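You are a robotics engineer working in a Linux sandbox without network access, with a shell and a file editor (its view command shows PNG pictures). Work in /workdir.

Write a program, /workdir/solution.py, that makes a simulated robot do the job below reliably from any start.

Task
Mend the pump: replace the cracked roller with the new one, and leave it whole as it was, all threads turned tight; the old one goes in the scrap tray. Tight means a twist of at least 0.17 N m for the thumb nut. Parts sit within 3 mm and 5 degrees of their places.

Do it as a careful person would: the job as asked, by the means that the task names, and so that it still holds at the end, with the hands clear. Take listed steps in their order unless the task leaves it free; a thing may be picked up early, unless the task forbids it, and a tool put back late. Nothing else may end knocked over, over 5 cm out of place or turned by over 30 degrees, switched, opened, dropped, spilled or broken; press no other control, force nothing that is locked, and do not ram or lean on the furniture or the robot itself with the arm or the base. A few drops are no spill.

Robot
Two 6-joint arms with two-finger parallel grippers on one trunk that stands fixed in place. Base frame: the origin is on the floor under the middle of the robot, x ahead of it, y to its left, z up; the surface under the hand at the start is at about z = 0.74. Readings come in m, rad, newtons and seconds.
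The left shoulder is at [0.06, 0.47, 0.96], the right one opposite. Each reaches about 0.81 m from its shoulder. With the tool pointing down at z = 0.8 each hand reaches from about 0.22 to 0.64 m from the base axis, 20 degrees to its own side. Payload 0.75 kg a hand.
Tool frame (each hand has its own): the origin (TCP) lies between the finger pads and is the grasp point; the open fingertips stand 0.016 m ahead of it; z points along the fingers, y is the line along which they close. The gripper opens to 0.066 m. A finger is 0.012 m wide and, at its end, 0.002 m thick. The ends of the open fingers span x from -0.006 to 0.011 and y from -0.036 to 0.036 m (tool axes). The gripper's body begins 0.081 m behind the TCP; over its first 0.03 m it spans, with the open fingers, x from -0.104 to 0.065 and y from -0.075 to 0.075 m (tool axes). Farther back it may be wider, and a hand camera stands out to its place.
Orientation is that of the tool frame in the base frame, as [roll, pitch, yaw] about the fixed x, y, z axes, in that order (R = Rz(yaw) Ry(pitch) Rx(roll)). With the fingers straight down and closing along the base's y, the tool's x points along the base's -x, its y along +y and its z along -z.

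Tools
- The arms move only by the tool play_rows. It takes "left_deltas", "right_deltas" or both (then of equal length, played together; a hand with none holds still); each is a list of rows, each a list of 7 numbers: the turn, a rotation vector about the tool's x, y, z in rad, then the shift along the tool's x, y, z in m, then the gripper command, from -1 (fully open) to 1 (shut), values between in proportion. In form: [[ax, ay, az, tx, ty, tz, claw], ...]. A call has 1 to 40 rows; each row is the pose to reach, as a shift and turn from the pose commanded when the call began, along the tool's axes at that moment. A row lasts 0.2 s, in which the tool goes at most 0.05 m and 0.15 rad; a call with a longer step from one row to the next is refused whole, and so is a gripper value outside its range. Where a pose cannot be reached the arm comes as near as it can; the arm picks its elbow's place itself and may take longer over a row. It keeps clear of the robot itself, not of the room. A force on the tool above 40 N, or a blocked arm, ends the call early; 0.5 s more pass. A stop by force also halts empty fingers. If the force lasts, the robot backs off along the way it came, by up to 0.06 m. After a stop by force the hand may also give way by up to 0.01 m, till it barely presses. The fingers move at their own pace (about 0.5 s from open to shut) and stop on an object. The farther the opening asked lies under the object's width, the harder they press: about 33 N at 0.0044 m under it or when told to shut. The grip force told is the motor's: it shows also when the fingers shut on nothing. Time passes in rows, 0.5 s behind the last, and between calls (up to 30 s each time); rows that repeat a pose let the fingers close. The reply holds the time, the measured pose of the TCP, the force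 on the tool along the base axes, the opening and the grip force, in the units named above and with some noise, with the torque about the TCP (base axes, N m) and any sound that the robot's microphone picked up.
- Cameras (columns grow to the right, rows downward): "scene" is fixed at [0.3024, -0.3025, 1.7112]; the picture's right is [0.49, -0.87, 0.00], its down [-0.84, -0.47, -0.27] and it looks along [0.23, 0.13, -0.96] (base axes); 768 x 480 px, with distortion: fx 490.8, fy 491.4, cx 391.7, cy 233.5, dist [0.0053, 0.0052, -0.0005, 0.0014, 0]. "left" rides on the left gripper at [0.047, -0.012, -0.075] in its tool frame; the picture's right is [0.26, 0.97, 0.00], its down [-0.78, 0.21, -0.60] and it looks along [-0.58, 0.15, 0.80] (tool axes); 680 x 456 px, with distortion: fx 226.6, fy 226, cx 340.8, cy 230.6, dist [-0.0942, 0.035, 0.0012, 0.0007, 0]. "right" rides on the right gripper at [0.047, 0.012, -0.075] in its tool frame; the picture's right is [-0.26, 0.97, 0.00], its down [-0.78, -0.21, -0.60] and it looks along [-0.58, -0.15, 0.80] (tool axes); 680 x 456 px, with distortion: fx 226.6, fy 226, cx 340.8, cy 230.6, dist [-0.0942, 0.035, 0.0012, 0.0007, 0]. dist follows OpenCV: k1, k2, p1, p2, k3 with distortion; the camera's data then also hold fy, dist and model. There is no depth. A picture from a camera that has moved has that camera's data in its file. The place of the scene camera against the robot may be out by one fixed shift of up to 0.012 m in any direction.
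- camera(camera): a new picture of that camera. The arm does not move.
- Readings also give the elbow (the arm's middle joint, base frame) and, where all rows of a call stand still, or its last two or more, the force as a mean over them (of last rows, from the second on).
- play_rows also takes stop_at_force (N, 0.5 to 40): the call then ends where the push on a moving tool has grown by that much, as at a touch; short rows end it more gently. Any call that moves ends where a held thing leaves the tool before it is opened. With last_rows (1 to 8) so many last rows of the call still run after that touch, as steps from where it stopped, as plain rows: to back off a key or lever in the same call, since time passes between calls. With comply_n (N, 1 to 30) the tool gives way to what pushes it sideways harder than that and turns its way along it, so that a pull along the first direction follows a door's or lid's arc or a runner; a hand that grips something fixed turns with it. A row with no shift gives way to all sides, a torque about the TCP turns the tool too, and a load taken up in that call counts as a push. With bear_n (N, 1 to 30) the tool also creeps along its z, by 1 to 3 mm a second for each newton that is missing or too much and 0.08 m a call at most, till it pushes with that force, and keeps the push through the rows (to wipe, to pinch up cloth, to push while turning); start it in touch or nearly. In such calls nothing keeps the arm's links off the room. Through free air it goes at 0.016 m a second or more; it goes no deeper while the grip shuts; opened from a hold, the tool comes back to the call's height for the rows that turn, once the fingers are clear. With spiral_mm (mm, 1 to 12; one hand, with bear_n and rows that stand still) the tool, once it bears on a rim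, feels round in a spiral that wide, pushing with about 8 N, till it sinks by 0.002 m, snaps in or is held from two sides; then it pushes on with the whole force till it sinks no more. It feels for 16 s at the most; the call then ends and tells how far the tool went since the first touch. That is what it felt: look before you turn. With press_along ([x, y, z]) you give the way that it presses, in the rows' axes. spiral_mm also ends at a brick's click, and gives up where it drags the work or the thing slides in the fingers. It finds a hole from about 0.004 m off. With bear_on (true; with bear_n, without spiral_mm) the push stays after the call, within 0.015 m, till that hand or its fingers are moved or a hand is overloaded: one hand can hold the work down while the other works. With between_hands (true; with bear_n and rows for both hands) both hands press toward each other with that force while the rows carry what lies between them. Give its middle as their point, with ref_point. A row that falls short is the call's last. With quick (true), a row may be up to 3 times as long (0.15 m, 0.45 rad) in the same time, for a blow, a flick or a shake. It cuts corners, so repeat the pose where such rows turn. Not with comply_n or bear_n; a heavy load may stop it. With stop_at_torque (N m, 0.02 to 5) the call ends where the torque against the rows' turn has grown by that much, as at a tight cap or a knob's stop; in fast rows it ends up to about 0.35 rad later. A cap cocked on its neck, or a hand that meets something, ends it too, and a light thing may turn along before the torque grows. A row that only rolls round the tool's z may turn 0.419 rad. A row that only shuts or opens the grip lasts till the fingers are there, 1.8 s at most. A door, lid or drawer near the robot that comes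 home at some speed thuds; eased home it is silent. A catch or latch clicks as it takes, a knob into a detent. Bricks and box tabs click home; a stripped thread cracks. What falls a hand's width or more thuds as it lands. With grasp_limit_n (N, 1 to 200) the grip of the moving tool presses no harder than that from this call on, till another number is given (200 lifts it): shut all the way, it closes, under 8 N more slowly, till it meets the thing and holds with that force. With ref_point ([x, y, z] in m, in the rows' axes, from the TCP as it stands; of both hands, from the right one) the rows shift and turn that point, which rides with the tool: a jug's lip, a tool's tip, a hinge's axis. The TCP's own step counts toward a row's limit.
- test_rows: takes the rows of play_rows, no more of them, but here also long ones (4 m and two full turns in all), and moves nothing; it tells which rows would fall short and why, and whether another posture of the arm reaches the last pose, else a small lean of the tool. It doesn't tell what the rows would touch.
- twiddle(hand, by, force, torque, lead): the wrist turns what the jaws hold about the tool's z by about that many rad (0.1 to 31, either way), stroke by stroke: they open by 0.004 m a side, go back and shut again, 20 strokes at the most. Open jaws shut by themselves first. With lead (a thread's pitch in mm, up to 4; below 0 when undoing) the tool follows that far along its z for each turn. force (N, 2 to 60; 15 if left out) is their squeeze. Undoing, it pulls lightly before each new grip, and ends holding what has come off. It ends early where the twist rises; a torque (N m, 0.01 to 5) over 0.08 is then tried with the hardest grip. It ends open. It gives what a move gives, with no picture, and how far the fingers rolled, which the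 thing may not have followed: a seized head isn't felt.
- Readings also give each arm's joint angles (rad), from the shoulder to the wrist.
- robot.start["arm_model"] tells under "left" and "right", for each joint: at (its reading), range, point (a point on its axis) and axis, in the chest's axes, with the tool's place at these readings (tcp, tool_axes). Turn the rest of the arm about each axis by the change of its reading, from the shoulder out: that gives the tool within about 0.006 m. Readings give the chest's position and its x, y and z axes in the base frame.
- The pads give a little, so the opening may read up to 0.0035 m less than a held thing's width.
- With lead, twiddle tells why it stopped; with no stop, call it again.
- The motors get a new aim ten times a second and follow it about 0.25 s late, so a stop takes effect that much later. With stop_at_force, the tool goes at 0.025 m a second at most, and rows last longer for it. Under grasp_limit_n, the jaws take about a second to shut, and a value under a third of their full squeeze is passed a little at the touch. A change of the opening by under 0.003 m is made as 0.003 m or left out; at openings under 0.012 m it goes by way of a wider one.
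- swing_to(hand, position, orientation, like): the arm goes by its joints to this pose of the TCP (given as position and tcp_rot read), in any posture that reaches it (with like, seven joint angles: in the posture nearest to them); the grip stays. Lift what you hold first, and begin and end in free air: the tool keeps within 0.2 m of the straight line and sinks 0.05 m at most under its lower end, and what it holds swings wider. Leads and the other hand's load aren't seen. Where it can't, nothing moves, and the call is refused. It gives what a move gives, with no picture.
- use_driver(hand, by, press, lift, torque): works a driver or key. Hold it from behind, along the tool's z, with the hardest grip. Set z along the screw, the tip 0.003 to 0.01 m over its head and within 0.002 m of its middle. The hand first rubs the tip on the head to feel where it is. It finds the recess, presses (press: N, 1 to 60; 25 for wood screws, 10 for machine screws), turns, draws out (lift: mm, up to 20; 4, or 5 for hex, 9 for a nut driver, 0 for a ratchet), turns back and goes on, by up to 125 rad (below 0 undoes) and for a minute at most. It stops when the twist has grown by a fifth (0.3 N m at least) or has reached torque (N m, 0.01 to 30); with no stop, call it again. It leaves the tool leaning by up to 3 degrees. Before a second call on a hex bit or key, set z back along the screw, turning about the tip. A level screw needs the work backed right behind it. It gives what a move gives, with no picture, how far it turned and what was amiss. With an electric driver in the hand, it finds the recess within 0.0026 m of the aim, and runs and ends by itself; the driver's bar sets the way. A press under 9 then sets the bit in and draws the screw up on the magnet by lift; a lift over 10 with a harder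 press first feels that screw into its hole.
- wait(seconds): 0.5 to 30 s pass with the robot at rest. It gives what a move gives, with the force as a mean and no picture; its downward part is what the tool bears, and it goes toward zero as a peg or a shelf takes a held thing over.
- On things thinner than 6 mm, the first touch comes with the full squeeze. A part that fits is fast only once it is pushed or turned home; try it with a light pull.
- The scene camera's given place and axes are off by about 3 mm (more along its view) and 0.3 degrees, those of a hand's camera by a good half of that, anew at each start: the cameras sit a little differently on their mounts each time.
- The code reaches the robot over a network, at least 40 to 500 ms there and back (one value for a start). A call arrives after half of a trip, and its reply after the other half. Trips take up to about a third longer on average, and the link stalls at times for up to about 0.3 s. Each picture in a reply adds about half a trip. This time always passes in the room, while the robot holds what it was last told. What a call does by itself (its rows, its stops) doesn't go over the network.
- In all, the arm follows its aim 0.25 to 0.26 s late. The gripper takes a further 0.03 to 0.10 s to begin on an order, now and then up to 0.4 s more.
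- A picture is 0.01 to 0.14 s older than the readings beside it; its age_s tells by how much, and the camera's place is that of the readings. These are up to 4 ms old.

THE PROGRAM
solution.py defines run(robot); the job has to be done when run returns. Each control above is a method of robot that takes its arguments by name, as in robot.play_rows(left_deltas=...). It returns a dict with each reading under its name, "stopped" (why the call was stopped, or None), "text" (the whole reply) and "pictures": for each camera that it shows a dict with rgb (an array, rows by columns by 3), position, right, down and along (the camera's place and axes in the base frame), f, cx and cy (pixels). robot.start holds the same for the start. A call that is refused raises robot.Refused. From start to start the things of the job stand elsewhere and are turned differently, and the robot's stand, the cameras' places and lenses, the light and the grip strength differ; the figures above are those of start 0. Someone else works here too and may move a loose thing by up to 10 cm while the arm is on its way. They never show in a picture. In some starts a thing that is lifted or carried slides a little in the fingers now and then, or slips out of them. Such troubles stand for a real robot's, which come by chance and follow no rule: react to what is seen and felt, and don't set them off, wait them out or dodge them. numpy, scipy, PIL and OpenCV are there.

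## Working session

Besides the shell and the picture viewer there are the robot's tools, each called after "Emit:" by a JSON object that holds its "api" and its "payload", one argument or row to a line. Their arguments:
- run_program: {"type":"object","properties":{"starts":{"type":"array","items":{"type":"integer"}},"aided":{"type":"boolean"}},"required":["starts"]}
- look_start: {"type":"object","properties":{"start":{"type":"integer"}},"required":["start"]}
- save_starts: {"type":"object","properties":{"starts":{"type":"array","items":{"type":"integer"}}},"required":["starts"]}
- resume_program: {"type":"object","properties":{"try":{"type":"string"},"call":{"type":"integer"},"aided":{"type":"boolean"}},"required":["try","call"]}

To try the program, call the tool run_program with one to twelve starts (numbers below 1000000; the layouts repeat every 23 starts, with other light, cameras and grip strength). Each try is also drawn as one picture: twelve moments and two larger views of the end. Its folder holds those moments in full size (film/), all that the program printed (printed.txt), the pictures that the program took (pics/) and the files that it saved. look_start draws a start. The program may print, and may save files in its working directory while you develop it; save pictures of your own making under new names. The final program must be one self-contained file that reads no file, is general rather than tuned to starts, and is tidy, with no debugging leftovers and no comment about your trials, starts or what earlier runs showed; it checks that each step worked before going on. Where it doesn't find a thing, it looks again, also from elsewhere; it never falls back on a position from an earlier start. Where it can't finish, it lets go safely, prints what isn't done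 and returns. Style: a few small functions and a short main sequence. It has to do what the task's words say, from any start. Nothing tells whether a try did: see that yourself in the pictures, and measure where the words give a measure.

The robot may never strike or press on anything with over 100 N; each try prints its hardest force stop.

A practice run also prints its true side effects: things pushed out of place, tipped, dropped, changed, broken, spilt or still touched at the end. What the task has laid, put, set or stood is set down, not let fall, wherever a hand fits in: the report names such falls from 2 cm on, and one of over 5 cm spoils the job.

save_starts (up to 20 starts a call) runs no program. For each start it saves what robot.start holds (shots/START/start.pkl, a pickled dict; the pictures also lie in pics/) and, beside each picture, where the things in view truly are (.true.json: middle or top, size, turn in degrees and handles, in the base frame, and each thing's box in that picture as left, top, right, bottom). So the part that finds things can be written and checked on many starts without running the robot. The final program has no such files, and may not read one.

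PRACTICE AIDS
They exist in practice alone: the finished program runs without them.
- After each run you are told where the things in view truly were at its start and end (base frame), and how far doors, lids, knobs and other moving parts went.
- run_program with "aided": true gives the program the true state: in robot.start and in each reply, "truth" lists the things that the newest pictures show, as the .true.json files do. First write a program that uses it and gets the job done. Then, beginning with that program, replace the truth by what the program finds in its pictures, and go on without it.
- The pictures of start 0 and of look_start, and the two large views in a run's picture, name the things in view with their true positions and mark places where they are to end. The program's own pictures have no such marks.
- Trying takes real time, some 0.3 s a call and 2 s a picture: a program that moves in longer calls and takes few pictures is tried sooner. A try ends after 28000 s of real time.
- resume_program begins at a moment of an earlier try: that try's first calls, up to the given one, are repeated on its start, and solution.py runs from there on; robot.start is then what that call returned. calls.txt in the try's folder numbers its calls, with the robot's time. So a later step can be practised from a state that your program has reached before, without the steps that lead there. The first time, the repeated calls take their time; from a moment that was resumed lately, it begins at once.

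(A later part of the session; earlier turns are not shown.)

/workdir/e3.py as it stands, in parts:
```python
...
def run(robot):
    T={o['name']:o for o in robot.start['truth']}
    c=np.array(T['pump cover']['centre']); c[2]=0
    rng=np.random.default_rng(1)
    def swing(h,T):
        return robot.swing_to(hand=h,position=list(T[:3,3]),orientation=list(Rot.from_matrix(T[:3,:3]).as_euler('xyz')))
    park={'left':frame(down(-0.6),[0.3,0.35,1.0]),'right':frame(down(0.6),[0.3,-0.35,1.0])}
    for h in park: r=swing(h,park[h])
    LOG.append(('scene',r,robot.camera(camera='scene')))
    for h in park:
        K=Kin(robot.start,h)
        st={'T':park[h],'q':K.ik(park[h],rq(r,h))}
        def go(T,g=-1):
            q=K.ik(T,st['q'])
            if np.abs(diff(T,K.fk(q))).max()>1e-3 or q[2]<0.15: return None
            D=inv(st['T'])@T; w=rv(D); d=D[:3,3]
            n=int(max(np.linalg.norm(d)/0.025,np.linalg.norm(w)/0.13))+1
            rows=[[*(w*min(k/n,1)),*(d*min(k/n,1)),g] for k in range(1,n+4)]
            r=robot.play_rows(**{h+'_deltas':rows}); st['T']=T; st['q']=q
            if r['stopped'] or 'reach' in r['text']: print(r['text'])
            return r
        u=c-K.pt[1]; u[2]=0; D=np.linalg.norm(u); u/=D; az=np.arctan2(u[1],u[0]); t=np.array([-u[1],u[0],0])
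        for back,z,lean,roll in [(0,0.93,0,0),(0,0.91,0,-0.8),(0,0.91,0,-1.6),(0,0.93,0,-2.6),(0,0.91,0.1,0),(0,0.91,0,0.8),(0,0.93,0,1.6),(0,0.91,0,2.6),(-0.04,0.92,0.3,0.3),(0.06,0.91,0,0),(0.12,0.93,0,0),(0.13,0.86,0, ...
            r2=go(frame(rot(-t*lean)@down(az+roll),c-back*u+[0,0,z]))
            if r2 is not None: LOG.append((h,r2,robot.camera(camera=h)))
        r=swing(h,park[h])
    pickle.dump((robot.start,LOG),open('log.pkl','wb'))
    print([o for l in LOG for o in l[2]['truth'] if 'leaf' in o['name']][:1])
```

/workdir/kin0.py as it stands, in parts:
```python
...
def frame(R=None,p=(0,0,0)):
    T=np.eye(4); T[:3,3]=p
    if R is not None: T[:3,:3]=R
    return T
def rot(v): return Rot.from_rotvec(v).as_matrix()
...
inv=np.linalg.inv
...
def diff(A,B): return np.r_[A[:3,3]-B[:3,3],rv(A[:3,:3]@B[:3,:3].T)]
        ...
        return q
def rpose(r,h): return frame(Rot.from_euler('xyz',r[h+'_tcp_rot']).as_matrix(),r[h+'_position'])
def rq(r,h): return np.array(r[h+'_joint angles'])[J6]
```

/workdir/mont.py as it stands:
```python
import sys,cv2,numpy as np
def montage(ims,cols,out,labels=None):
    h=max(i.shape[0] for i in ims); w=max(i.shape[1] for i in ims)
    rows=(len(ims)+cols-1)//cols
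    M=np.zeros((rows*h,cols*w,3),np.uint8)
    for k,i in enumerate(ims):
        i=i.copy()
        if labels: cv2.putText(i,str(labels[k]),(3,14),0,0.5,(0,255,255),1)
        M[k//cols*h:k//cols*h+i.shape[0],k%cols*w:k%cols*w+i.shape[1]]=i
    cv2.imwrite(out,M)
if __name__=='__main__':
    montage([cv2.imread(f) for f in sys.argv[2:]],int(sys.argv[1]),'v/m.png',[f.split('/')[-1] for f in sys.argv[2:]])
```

View /workdir/v/m.png

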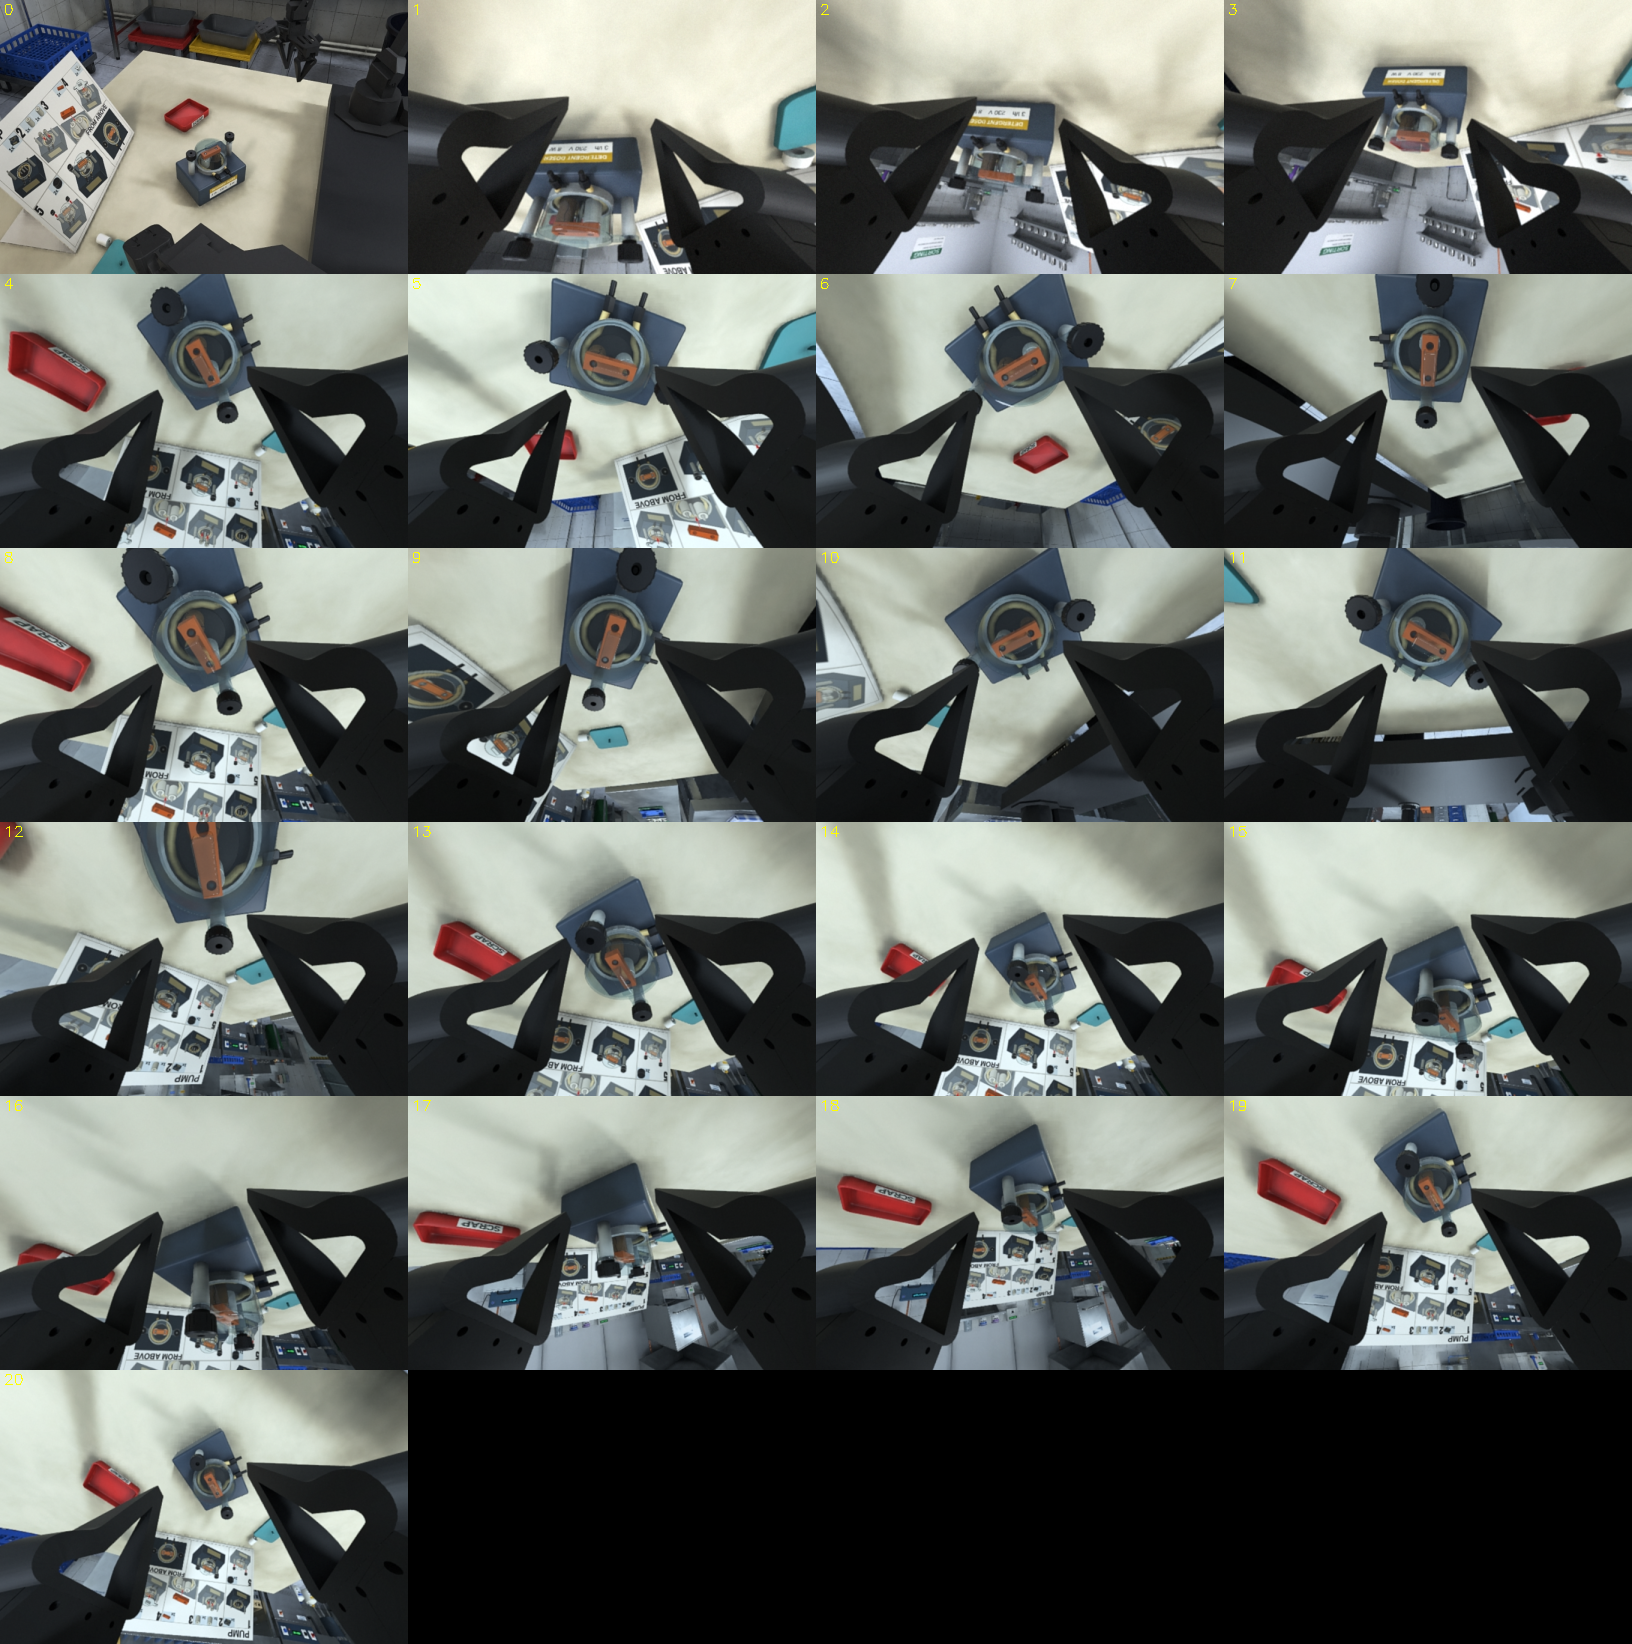

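```bash
cd /workdir; python3 -c "
from kin0 import *
from mont import *
s,L=pickle.load(open('runs/006_start4/log.pkl','rb'))
g=lambda i:L[i][2]['pictures'][L[i][0]]['rgb'][...,::-1]
def z(im): return (255*(cv2.resize(im[::-1,::-1],None,fx=3.5,fy=3.5,interpolation=cv2.INTER_CUBIC)/255.)**0.7).astype(np.uint8)
montage([z(g(1)[220:456,150:410]),z(g(2)[150:350,220:420])],2,'v/m.png')
"
```

```text
(no output)
```

View /workdir/v/m.png

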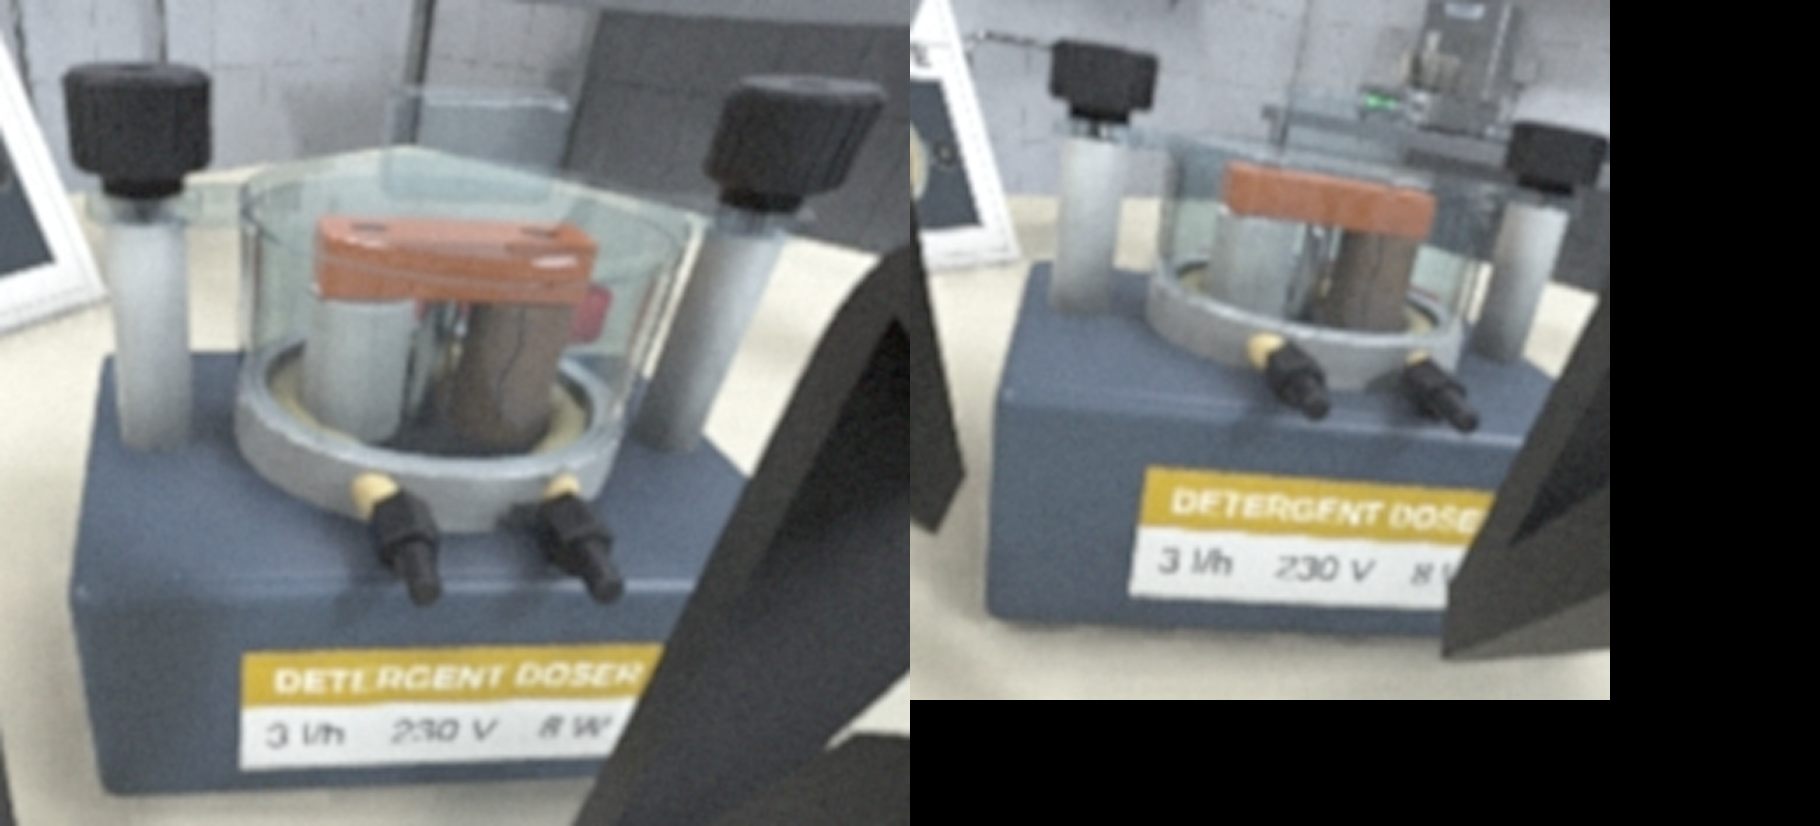

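```bash
cd /workdir; cat > vis0.py <<'EOF'
import cv2
from kin0 import *
np.set_printoptions(suppress=True,linewidth=200,precision=4)
def disc(r,z,x=0,y=0,n=48):
    a=np.arange(n)*2*np.pi/n
    return np.c_[x+r*np.cos(a),y+r*np.sin(a),np.full(n,z)]
def cyl(r,z0,z1,x=0,y=0): return np.r_[disc(r,z0,x,y),disc(r,z1,x,y)]
_k=np.arange(60)+.5
BALL=np.c_[np.sqrt(1-(_k/60)**2)*np.cos(_k*2.39996),np.sqrt(1-(_k/60)**2)*np.sin(_k*2.39996),_k/60]
_a=np.linspace(0,np.pi/2,5)
BALL=np.array([[np.cos(a)*np.cos(b),np.sin(a)*np.cos(b),np.sin(b)] for a in _a for b in _a])
def box(hx,hy,z0,z1,r):
    c=np.array([hx,hy,(z1-z0)/2])-r+r*BALL
    return np.vstack([c*[i,j,k] for i in(-1,1) for j in(-1,1) for k in(-1,1)])+[0,0,(z0+z1)/2]
def xf(T,P): return P@T[:3,:3].T+T[:3,3]
class View:
    def __init__(s,p):
        s.rgb=p['rgb']; s.img=cv2.GaussianBlur(p['rgb'].astype(np.float32),(0,0),0.6)
        s.f=np.array([p['f'],p['fy']]); s.c=np.array([p['cx'],p['cy']]); s.k=p['dist']
        s.pose=frame(Rot.from_matrix(np.c_[p['right'],p['down'],p['along']]).as_matrix(),p['position'])
    def pix(s,n):
        x,y=n[...,0],n[...,1]; r=x*x+y*y; k=s.k
        g=1+r*(k[0]+r*(k[1]+r*k[4]))
        return np.stack([x*g+2*k[2]*x*y+k[3]*(r+2*x*x),y*g+2*k[3]*x*y+k[2]*(r+2*y*y)],-1)*s.f+s.c
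    def at(s,n):
        u=s.pix(n).astype(np.float32)
        return cv2.remap(s.img,u[...,0],u[...,1],cv2.INTER_CUBIC,borderMode=cv2.BORDER_REPLICATE)
def flat(P): return P[...,:2]/np.maximum(P[...,2:],1e-3)
def outline(v,solids,T,step=3,masks=()):
    """solids: (pts,layer,use). returns idx a,b, frac, solid no, normal"""
    H=[]
    for P,l,u in solids:
        C=xf(T,P); n=flat(C); i=cv2.convexHull(n.astype(np.float32),returnPoints=False)[:,0]
        H.append((i,n[i],C[i]))
    out=[];off=0
    for k,((P,l,u),(i,n,C)) in enumerate(zip(solids,H)):
        if u:
            e=np.roll(n,-1,0)-n; L=np.linalg.norm(e,axis=1)+1e-12; S=np.r_[0,np.cumsum(L)]
            t=np.linspace(0,S[-1],int(np.clip(S[-1]*v.f[0]/step,8,600)),endpoint=False)
            j=np.searchsorted(S,t,'right')-1; j2=(j+1)%len(i); a=(t-S[j])/L[j]
            p=n[j]+a[:,None]*e[j]; N=np.c_[e[j,1],-e[j,0]]/L[j,None]
            a=a/C[j2,2]/(a/C[j2,2]+(1-a)/C[j,2])
            px=v.pix(p); ok=(px>3).all(1)&(px<np.array(v.rgb.shape[1::-1])-4).all(1)&(np.abs(p)<2).all(1)
            for m in [H[k2][1] for k2 in range(len(H)) if k2!=k and solids[k2][1]>=l]+list(masks):
                e2=np.roll(m,-1,0)-m; N2=np.c_[e2[:,1],-e2[:,0]]; N2/=np.linalg.norm(N2,axis=1)[:,None]+1e-12
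                ok&=(p@N2.T-(m*N2).sum(1)).max(1)>2.5/v.f[0]
            out.append(np.c_[i[j]+off,i[j2]+off,a,np.full(len(a),k),N][ok])
        off+=len(P)
    return np.vstack(out)
def points(solids,o):
    P=np.vstack([s[0] for s in solids]); a=o[:,2:3]
    return P[o[:,0].astype(int)]*(1-a)+P[o[:,1].astype(int)]*a
def edges(v,n,N,rng):
    s=np.arange(-rng-1,rng+1.01,0.5); Tg=np.c_[-N[:,1],N[:,0]]
    I=sum(v.at(n[:,None]+(s[None,:,None]*N[:,None]+k*Tg[:,None])/v.f[0]) for k in(-1,0,1))/3
    g=np.linalg.norm(I[:,2:]-I[:,:-2],axis=2); s=s[1:-1]
    pk=(g[:,1:-1]>=g[:,2:])&(g[:,1:-1]>g[:,:-2])
    sc=g[:,1:-1]*pk*np.exp(-.5*(s[1:-1]/rng*1.2)**2)
    j=sc.argmax(1)+1; i=np.arange(len(j)); a,b,c=g[i,j-1],g[i,j],g[i,j+1]
    d=s[j]+0.25*np.clip((c-a)/np.maximum(2*b-a-c,1e-6),-1,1)
    return d,np.clip((b-3)/10,0,1)*(sc.max(1)>0)
def coarse(v,solids,T,rng,masks=()):
    o=outline(v,solids,T,masks=masks); n=flat(xf(T,points(solids,o))); N=o[:,4:]
    im=cv2.GaussianBlur(v.img,(0,0),2.0); gx=cv2.Sobel(im,-1,1,0)/8; gy=cv2.Sobel(im,-1,0,1)/8
    best=(-1,None);C=np.c_[n,np.ones(len(n))]; m=C.mean(0); m/=np.linalg.norm(m)
    e1=np.cross(m,[0,1,0]); e1/=np.linalg.norm(e1); e2=np.cross(m,e1)
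    g=np.arange(-rng,rng+1,2.5)/v.f[0]
    W=np.array([a*e1+b*e2+c*m for a in g for b in g for c in(-.08,-.04,0,.04,.08)]); R=rot(W)
    u=np.rint(v.pix(flat(np.einsum('kij,nj->kni',R,C[::2])))).astype(int); N=N[::2]
    x=np.clip(u[...,0],0,im.shape[1]-1); y=np.clip(u[...,1],0,im.shape[0]-1)
    sc=np.sqrt(np.linalg.norm(gx[y,x]*N[:,:1]+gy[y,x]*N[:,1:],axis=2))-np.sqrt(np.linalg.norm(gx[y,x]*N[:,1:]-gy[y,x]*N[:,:1],axis=2))
    return frame(R[sc.sum(1).argmax()])@T
def fit(v,solids,T,rngs=(8,6,4,3,2,2),masks=()):
    for rng in rngs:
        o=outline(v,solids,T,masks=masks); P=points(solids,o); N=o[:,4:]
        n=flat(xf(T,P)); d,w0=edges(v,n,N,rng); tgt=n+N*d[:,None]/v.f[0]
        for it in range(5):
            C=xf(T,P); n=flat(C); r=((tgt-n)*N).sum(1)*v.f[0]
            G=np.c_[N,-(N*n).sum(1)]/C[:,2:]*v.f[0]; J=np.c_[G,np.cross(C,G)]
            w=w0/(1+(r/(rng/4))**2)**2
            x=np.linalg.solve(J.T@(J*w[:,None])+np.diag([1e4]*3+[1e2]*3),J.T@(w*r))
            T=frame(rot(x[3:]),x[:3])@T
    return T,o,tgt,w0,r
def draw(v,solids,T,k=3,masks=(),res=None,crop=True):
    im=(255*(cv2.resize(v.rgb[...,::-1],None,fx=k,fy=k,interpolation=cv2.INTER_CUBIC)/255.)**0.7).astype(np.uint8)
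    o=outline(v,solids,T,masks=masks); u=(v.pix(flat(xf(T,points(solids,o))))+.5)*k-.5
    for p in u: cv2.circle(im,tuple(np.rint(p).astype(int)),1,(0,255,0),-1)
    if not crop: return im
    a=np.maximum(u.min(0)-30,0).astype(int); b=(u.max(0)+30).astype(int)
    return im[a[1]:b[1],a[0]:b[0]]
PAR=dict(hx=78,hy=60,hz=62,br=3,ro=43,ri=37,rz=75,pr=7.5,pz=107,nx=61,nr=12.5,n0=115,n1=129,hr=3,bx=27,by=8,b0=94,b1=105,px=17.7,bh=3.3,sx=17,sz=69,sr=2.6,sy=72,sy0=60)
def pump(p):
    p={k:x*1e-3 for k,x in p.items()}; g=type('P',(),p)
    S=[(box(g.hx,g.hy,0,g.hz,g.br),0,1),(cyl(g.ro,g.hz,g.rz),1,1),(disc(g.ri,g.rz),2,1),(box(g.bx,g.by,g.b0,g.b1,.001),4,1)]
    for s in(-1,1):
        S+=[(cyl(g.pr,g.hz,g.pz,s*g.nx),3,1),(cyl(g.nr,g.n0,g.n1,s*g.nx),5,1),(disc(g.hr,g.n1,s*g.nx),6,1),(disc(g.bh,g.b1,s*g.px),4.5,1),
            (cyl(.011,.066,.094,s*g.px),3,0),(cyl(g.sr,-g.sy,-g.sy0,s*g.sx,g.sz)[:,[0,2,1]],1,1),(cyl(.006,-g.sy0,-.043,s*g.sx,g.sz)[:,[0,2,1]],1,0)]
    return S
def fmask(v,h):
    P=[np.array([[268,202],[277,224],[235,420],[215,470],[-20,470],[-20,325],[110,288]]),np.array([[409,165],[409,190],[520,395],[600,470],[700,470],[700,160]])]
    if h=='left': P=[np.c_[681-p[:,0],p[:,1]] for p in P]
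    out=[]
    for p in P:
        p=np.vstack([p+d for d in([7,0],[-7,0],[0,7],[0,-10])]).astype(np.float32)
        n=cv2.undistortPoints(p[:,None],np.array([[v.f[0],0,v.c[0]],[0,v.f[1],v.c[1]],[0,0,1]]),np.array(v.k))[:,0]
        out.append(cv2.convexHull(n)[:,0])
    return out
def pump_truth(t):
    T={o['name']:o for o in t}; c=T['pump cover']['centre']
    return frame(rot([0,0,np.radians(T['pump cover']['yaw'])]),[c[0],c[1],0.74])
EOF
cat > t1.py <<'EOF'
from vis0 import *
from mont import *
import time
D=[]
for st in [4,19,10]:
    s,L=pickle.load(open(f'runs/006_start{st}/log.pkl','rb'))
    W=pump_truth(s['truth']); S=pump(PAR)
    for i,(h,r,p) in enumerate(L):
        v=View(p['pictures'][h]); m=fmask(v,h) if h!='scene' else ()
        T0=inv(v.pose)@W
        T=coarse(v,S,T0,30,m); T,o,tgt,w,res=fit(v,S,T,masks=m)
        e=diff(W@inv(T)@inv(v.pose)@rpose(r,h),rpose(r,h)) if h!='scene' else diff(v.pose@T,W)
        q=np.mean((np.abs(res)<1)*(w>.3))
        print(st,i,h,np.round(e[:3]*1e3,1),np.round(np.degrees(e[3:]),1),len(o),round(q,2))
        D.append(dict(st=st,i=i,h=h,v=v,T=T,m=m,r=r,W=W,q=q,s=s))
pickle.dump(D,open('D.pkl','wb'))
montage([draw(d['v'],S,d['T'],2,d['m']) for d in D if d['st']==4 and d['i'] in(0,1,4,5,8,13,15,17,20)],3,'v/m.png')
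EOF
python3 t1.py
```

```text
4 0 scene [  9.4 -13.8  -6.3] [-0.5 -0.1  0.4] 300 0.9
4 1 left [-2.5  1.9  5.6] [1.5 1.3 2.6] 531 0.66
4 2 left [-1.   1.6  1.5] [-0.1  1.1  1.6] 327 0.74
4 3 left [ 0.2 -0.1  6. ] [1.4 2.3 2. ] 358 0.75
4 4 right [1.1 5.6 0.4] [-0.1 -1.4  1.6] 623 0.86
4 5 right [2.9 3.8 0.1] [-0.3 -1.3  1.5] 674 0.9
4 6 right [1.9 0.7 0.3] [-0.1 -1.5  1.6] 657 0.87
4 7 right [-0.8 -1.2  0.4] [-0.  -1.3  1.6] 631 0.84
4 8 right [1.2 5.3 0.7] [-0.1 -1.3  1.7] 734 0.85
4 9 right [-0.8  5.5  0.3] [ 0.1 -1.1  1.5] 638 0.85
4 10 right [-3.   4.4  0.3] [-0.2 -1.1  1.6] 616 0.9
4 11 right [-3.7  0.3  0.4] [ 0.2 -1.3  1.5] 633 0.89
4 12 right [-0.5  4.7  1.6] [ 0.3 -1.8  1.7] 598 0.88
4 13 right [ 0.9  5.  -0. ] [ 0.1 -1.3  1.7] 504 0.89
4 14 right [-0.3  4.4  1.3] [ 0.  -1.2  1.6] 386 0.91
4 15 right [-1.  4.  1.] [-0.1 -1.1  1.7] 398 0.81
4 16 right [-2.6  3.   0.7] [ 0.1 -1.3  1.7] 442 0.66
4 17 right [-4.7  2.5  3.8] [-0.4 -1.7  1.5] 302 0.65
4 18 right [-3.3  2.9  6.5] [-0.3 -1.2  1.8] 341 0.77
4 19 right [0.6 5.7 1.8] [-0.3 -1.6  1.6] 489 0.91
4 20 right [0.6 5.8 0.9] [-0.1 -1.5  1.5] 347 0.94
19 0 scene [ -5.9 -10.8  -9.5] [-0.2  0.2 -0.5] 251 0.81
19 1 left [2.7 6.5 1.3] [ 1.5  0.8 -3. ] 568 0.89
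19 2 left [3.4 5.6 1.2] [ 1.3  1.1 -2.9] 699 0.87
19 3 left [3.2 5.  1.3] [ 1.2  1.2 -3.1] 695 0.85
19 4 left [2.1 4.7 1.5] [ 1.4  1.3 -3.1] 605 0.87
19 5 left [3.1 6.2 0.6] [ 1.5  0.9 -2.9] 621 0.81
19 6 left [2.8 7.  1.5] [ 1.5  1.2 -3. ] 667 0.87
19 7 left [2.2 6.8 1.4] [ 1.6  1.4 -2.9] 613 0.89
19 8 left [1.9 5.5 0.8] [ 1.6  1.7 -3.1] 697 0.83
19 9 left [ 3.2  6.1 -0.8] [ 1.9  0.1 -2.8] 866 0.79
19 10 left [3.5 6.2 2.1] [ 1.6  1.4 -2.9] 413 0.67
19 11 left [3.3 4.2 3.1] [ 2.4  1.8 -2.6] 386 0.83
19 12 left [2.7 4.8 5. ] [ 3.2  2.2 -2.6] 464 0.8
19 13 left [0.6 6.2 3.4] [ 2.8  1.9 -2.2] 511 0.68
19 14 left [-1.9  5.7 -1.8] [ 2.4  0.2 -1. ] 317 0.66
19 15 left [3.2 1.9 2. ] [ 4.7  0.7 -1.9] 357 0.77
19 16 left [3.5 5.9 1.2] [ 2.   0.7 -2.9] 423 0.79
19 17 left [2.5 6.  3.4] [ 1.7  1.1 -2.9] 322 0.87
19 18 right [-2.5  1.3 -0.6] [-0.3 -1.   1.6] 625 0.91
19 19 right [-2.3  4.1 -0.8] [-0.3 -1.1  1.6] 676 0.89
19 20 right [ 0.8  5.7 -0.9] [-0.6 -1.1  1.6] 651 0.88
19 21 right [ 3.5  4.  -0.5] [-0.4 -1.5  1.5] 645 0.89
19 22 right [-2.8  1.2 -1.1] [-0.4 -1.1  1.9] 691 0.86
19 23 right [-1.4 -1.3 -0.5] [-0.4 -1.   1.7] 610 0.88
19 24 right [ 1.  -2.7 -0.3] [-0.4 -1.3  1.5] 576 0.91
19 25 right [ 4.  -0.4 -0.3] [-0.2 -1.3  1.6] 636 0.89
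19 26 right [-3.6  0.  -1.2] [ 0.2 -1.5  1.6] 625 0.84
19 27 right [-2.5  0.3 -0.7] [-0.2 -0.8  1.9] 499 0.9
19 28 right [-2.8 -1.1  0.5] [-0.3 -0.7  1.9] 369 0.91
19 29 right [-4.3 -1.7  0.4] [-0.4 -0.5  2.2] 380 0.81
19 30 right [-2.7 -0.7 -1.7] [ 0.1 -0.7  2.9] 421 0.72
19 31 right [-3.9  2.5 -1.1] [-0.3 -1.1  2.9] 326 0.73
19 32 right [-4.6  1.8  1.1] [-1.4 -0.4  2.2] 338 0.69
19 33 right [-2.4  0.5 -0.4] [-0.3 -1.   1.8] 472 0.93
19 34 right [-1.6  0.  -0.1] [-0.2 -0.9  1.5] 336 0.94
10 0 scene [-3.  -9.3  0. ] [-0.3  0.1  0.4] 300 0.7
10 1 left [-1.3 -7.   2.3] [-2.2 -0.8 -1.8] 640 0.86
10 2 left [-3.4 -8.4  2.3] [-1.9 -1.  -1.7] 677 0.85
10 3 left [-5.1 -6.5  2.2] [-2.4 -0.9 -1.7] 669 0.84
10 4 left [-5.5 -5.1  2.3] [-1.8 -0.8 -1.8] 632 0.88
10 5 left [-0.9 -7.3  2.9] [-2.1 -0.7 -1.8] 704 0.79
10 6 left [-0.5 -5.1  2.2] [-2.2 -0.9 -1.8] 660 0.85
10 7 left [-0.6 -3.8  2.4] [-1.9 -0.5 -1.7] 621 0.88
10 8 left [-3.2 -2.7  2.1] [-2.  -0.7 -1.8] 580 0.89
10 9 left [-1.3 -6.5  4.3] [-1.8 -1.7 -1.5] 724 0.83
10 10 left [-0.8 -6.8  2.9] [-1.9 -0.6 -1.8] 413 0.71
10 11 left [ 0.5 -7.2  3.4] [-1.2 -0.3 -2. ] 359 0.81
10 12 left [ 0.5 -6.2  0.5] [-2.4 -0.8 -2.3] 433 0.76
10 13 left [-1.2 -5.3  6.3] [-0.4  0.7 -2. ] 478 0.68
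10 14 left [-2.9  0.6  4.6] [-2.6 -1.8 -2. ] 317 0.68
10 15 left [ 0.6 -7.  11.2] [ 0.4 -0.1 -1.5] 369 0.82
10 16 left [-0.8 -6.6  5. ] [-1.7 -0.9 -1.9] 470 0.81
10 17 left [-1.  -6.3  3.5] [-1.9 -0.8 -1.9] 349 0.9
10 18 right [-0.8 -2.2 -2.2] [0.1 0.8 3.1] 477 0.91
10 19 right [-1.9 -3.6 -1.4] [0.2 1.1 3. ] 376 0.92
10 20 right [-2.4 -5.3 -1.9] [0.4 1.3 3.1] 401 0.72
10 21 right [ 0.2 -2.9  0.3] [-1.4  0.9  2.8] 441 0.64
10 22 right [ 2.  -3.7 -4.4] [-1.  -1.3  2.2] 313 0.7
10 23 right [-2.3 -6.7 -2.2] [-0.9 -0.8  2.3] 335 0.79
10 24 right [-0.1 -2.  -2.5] [-0.2  0.3  3.1] 479 0.93
```

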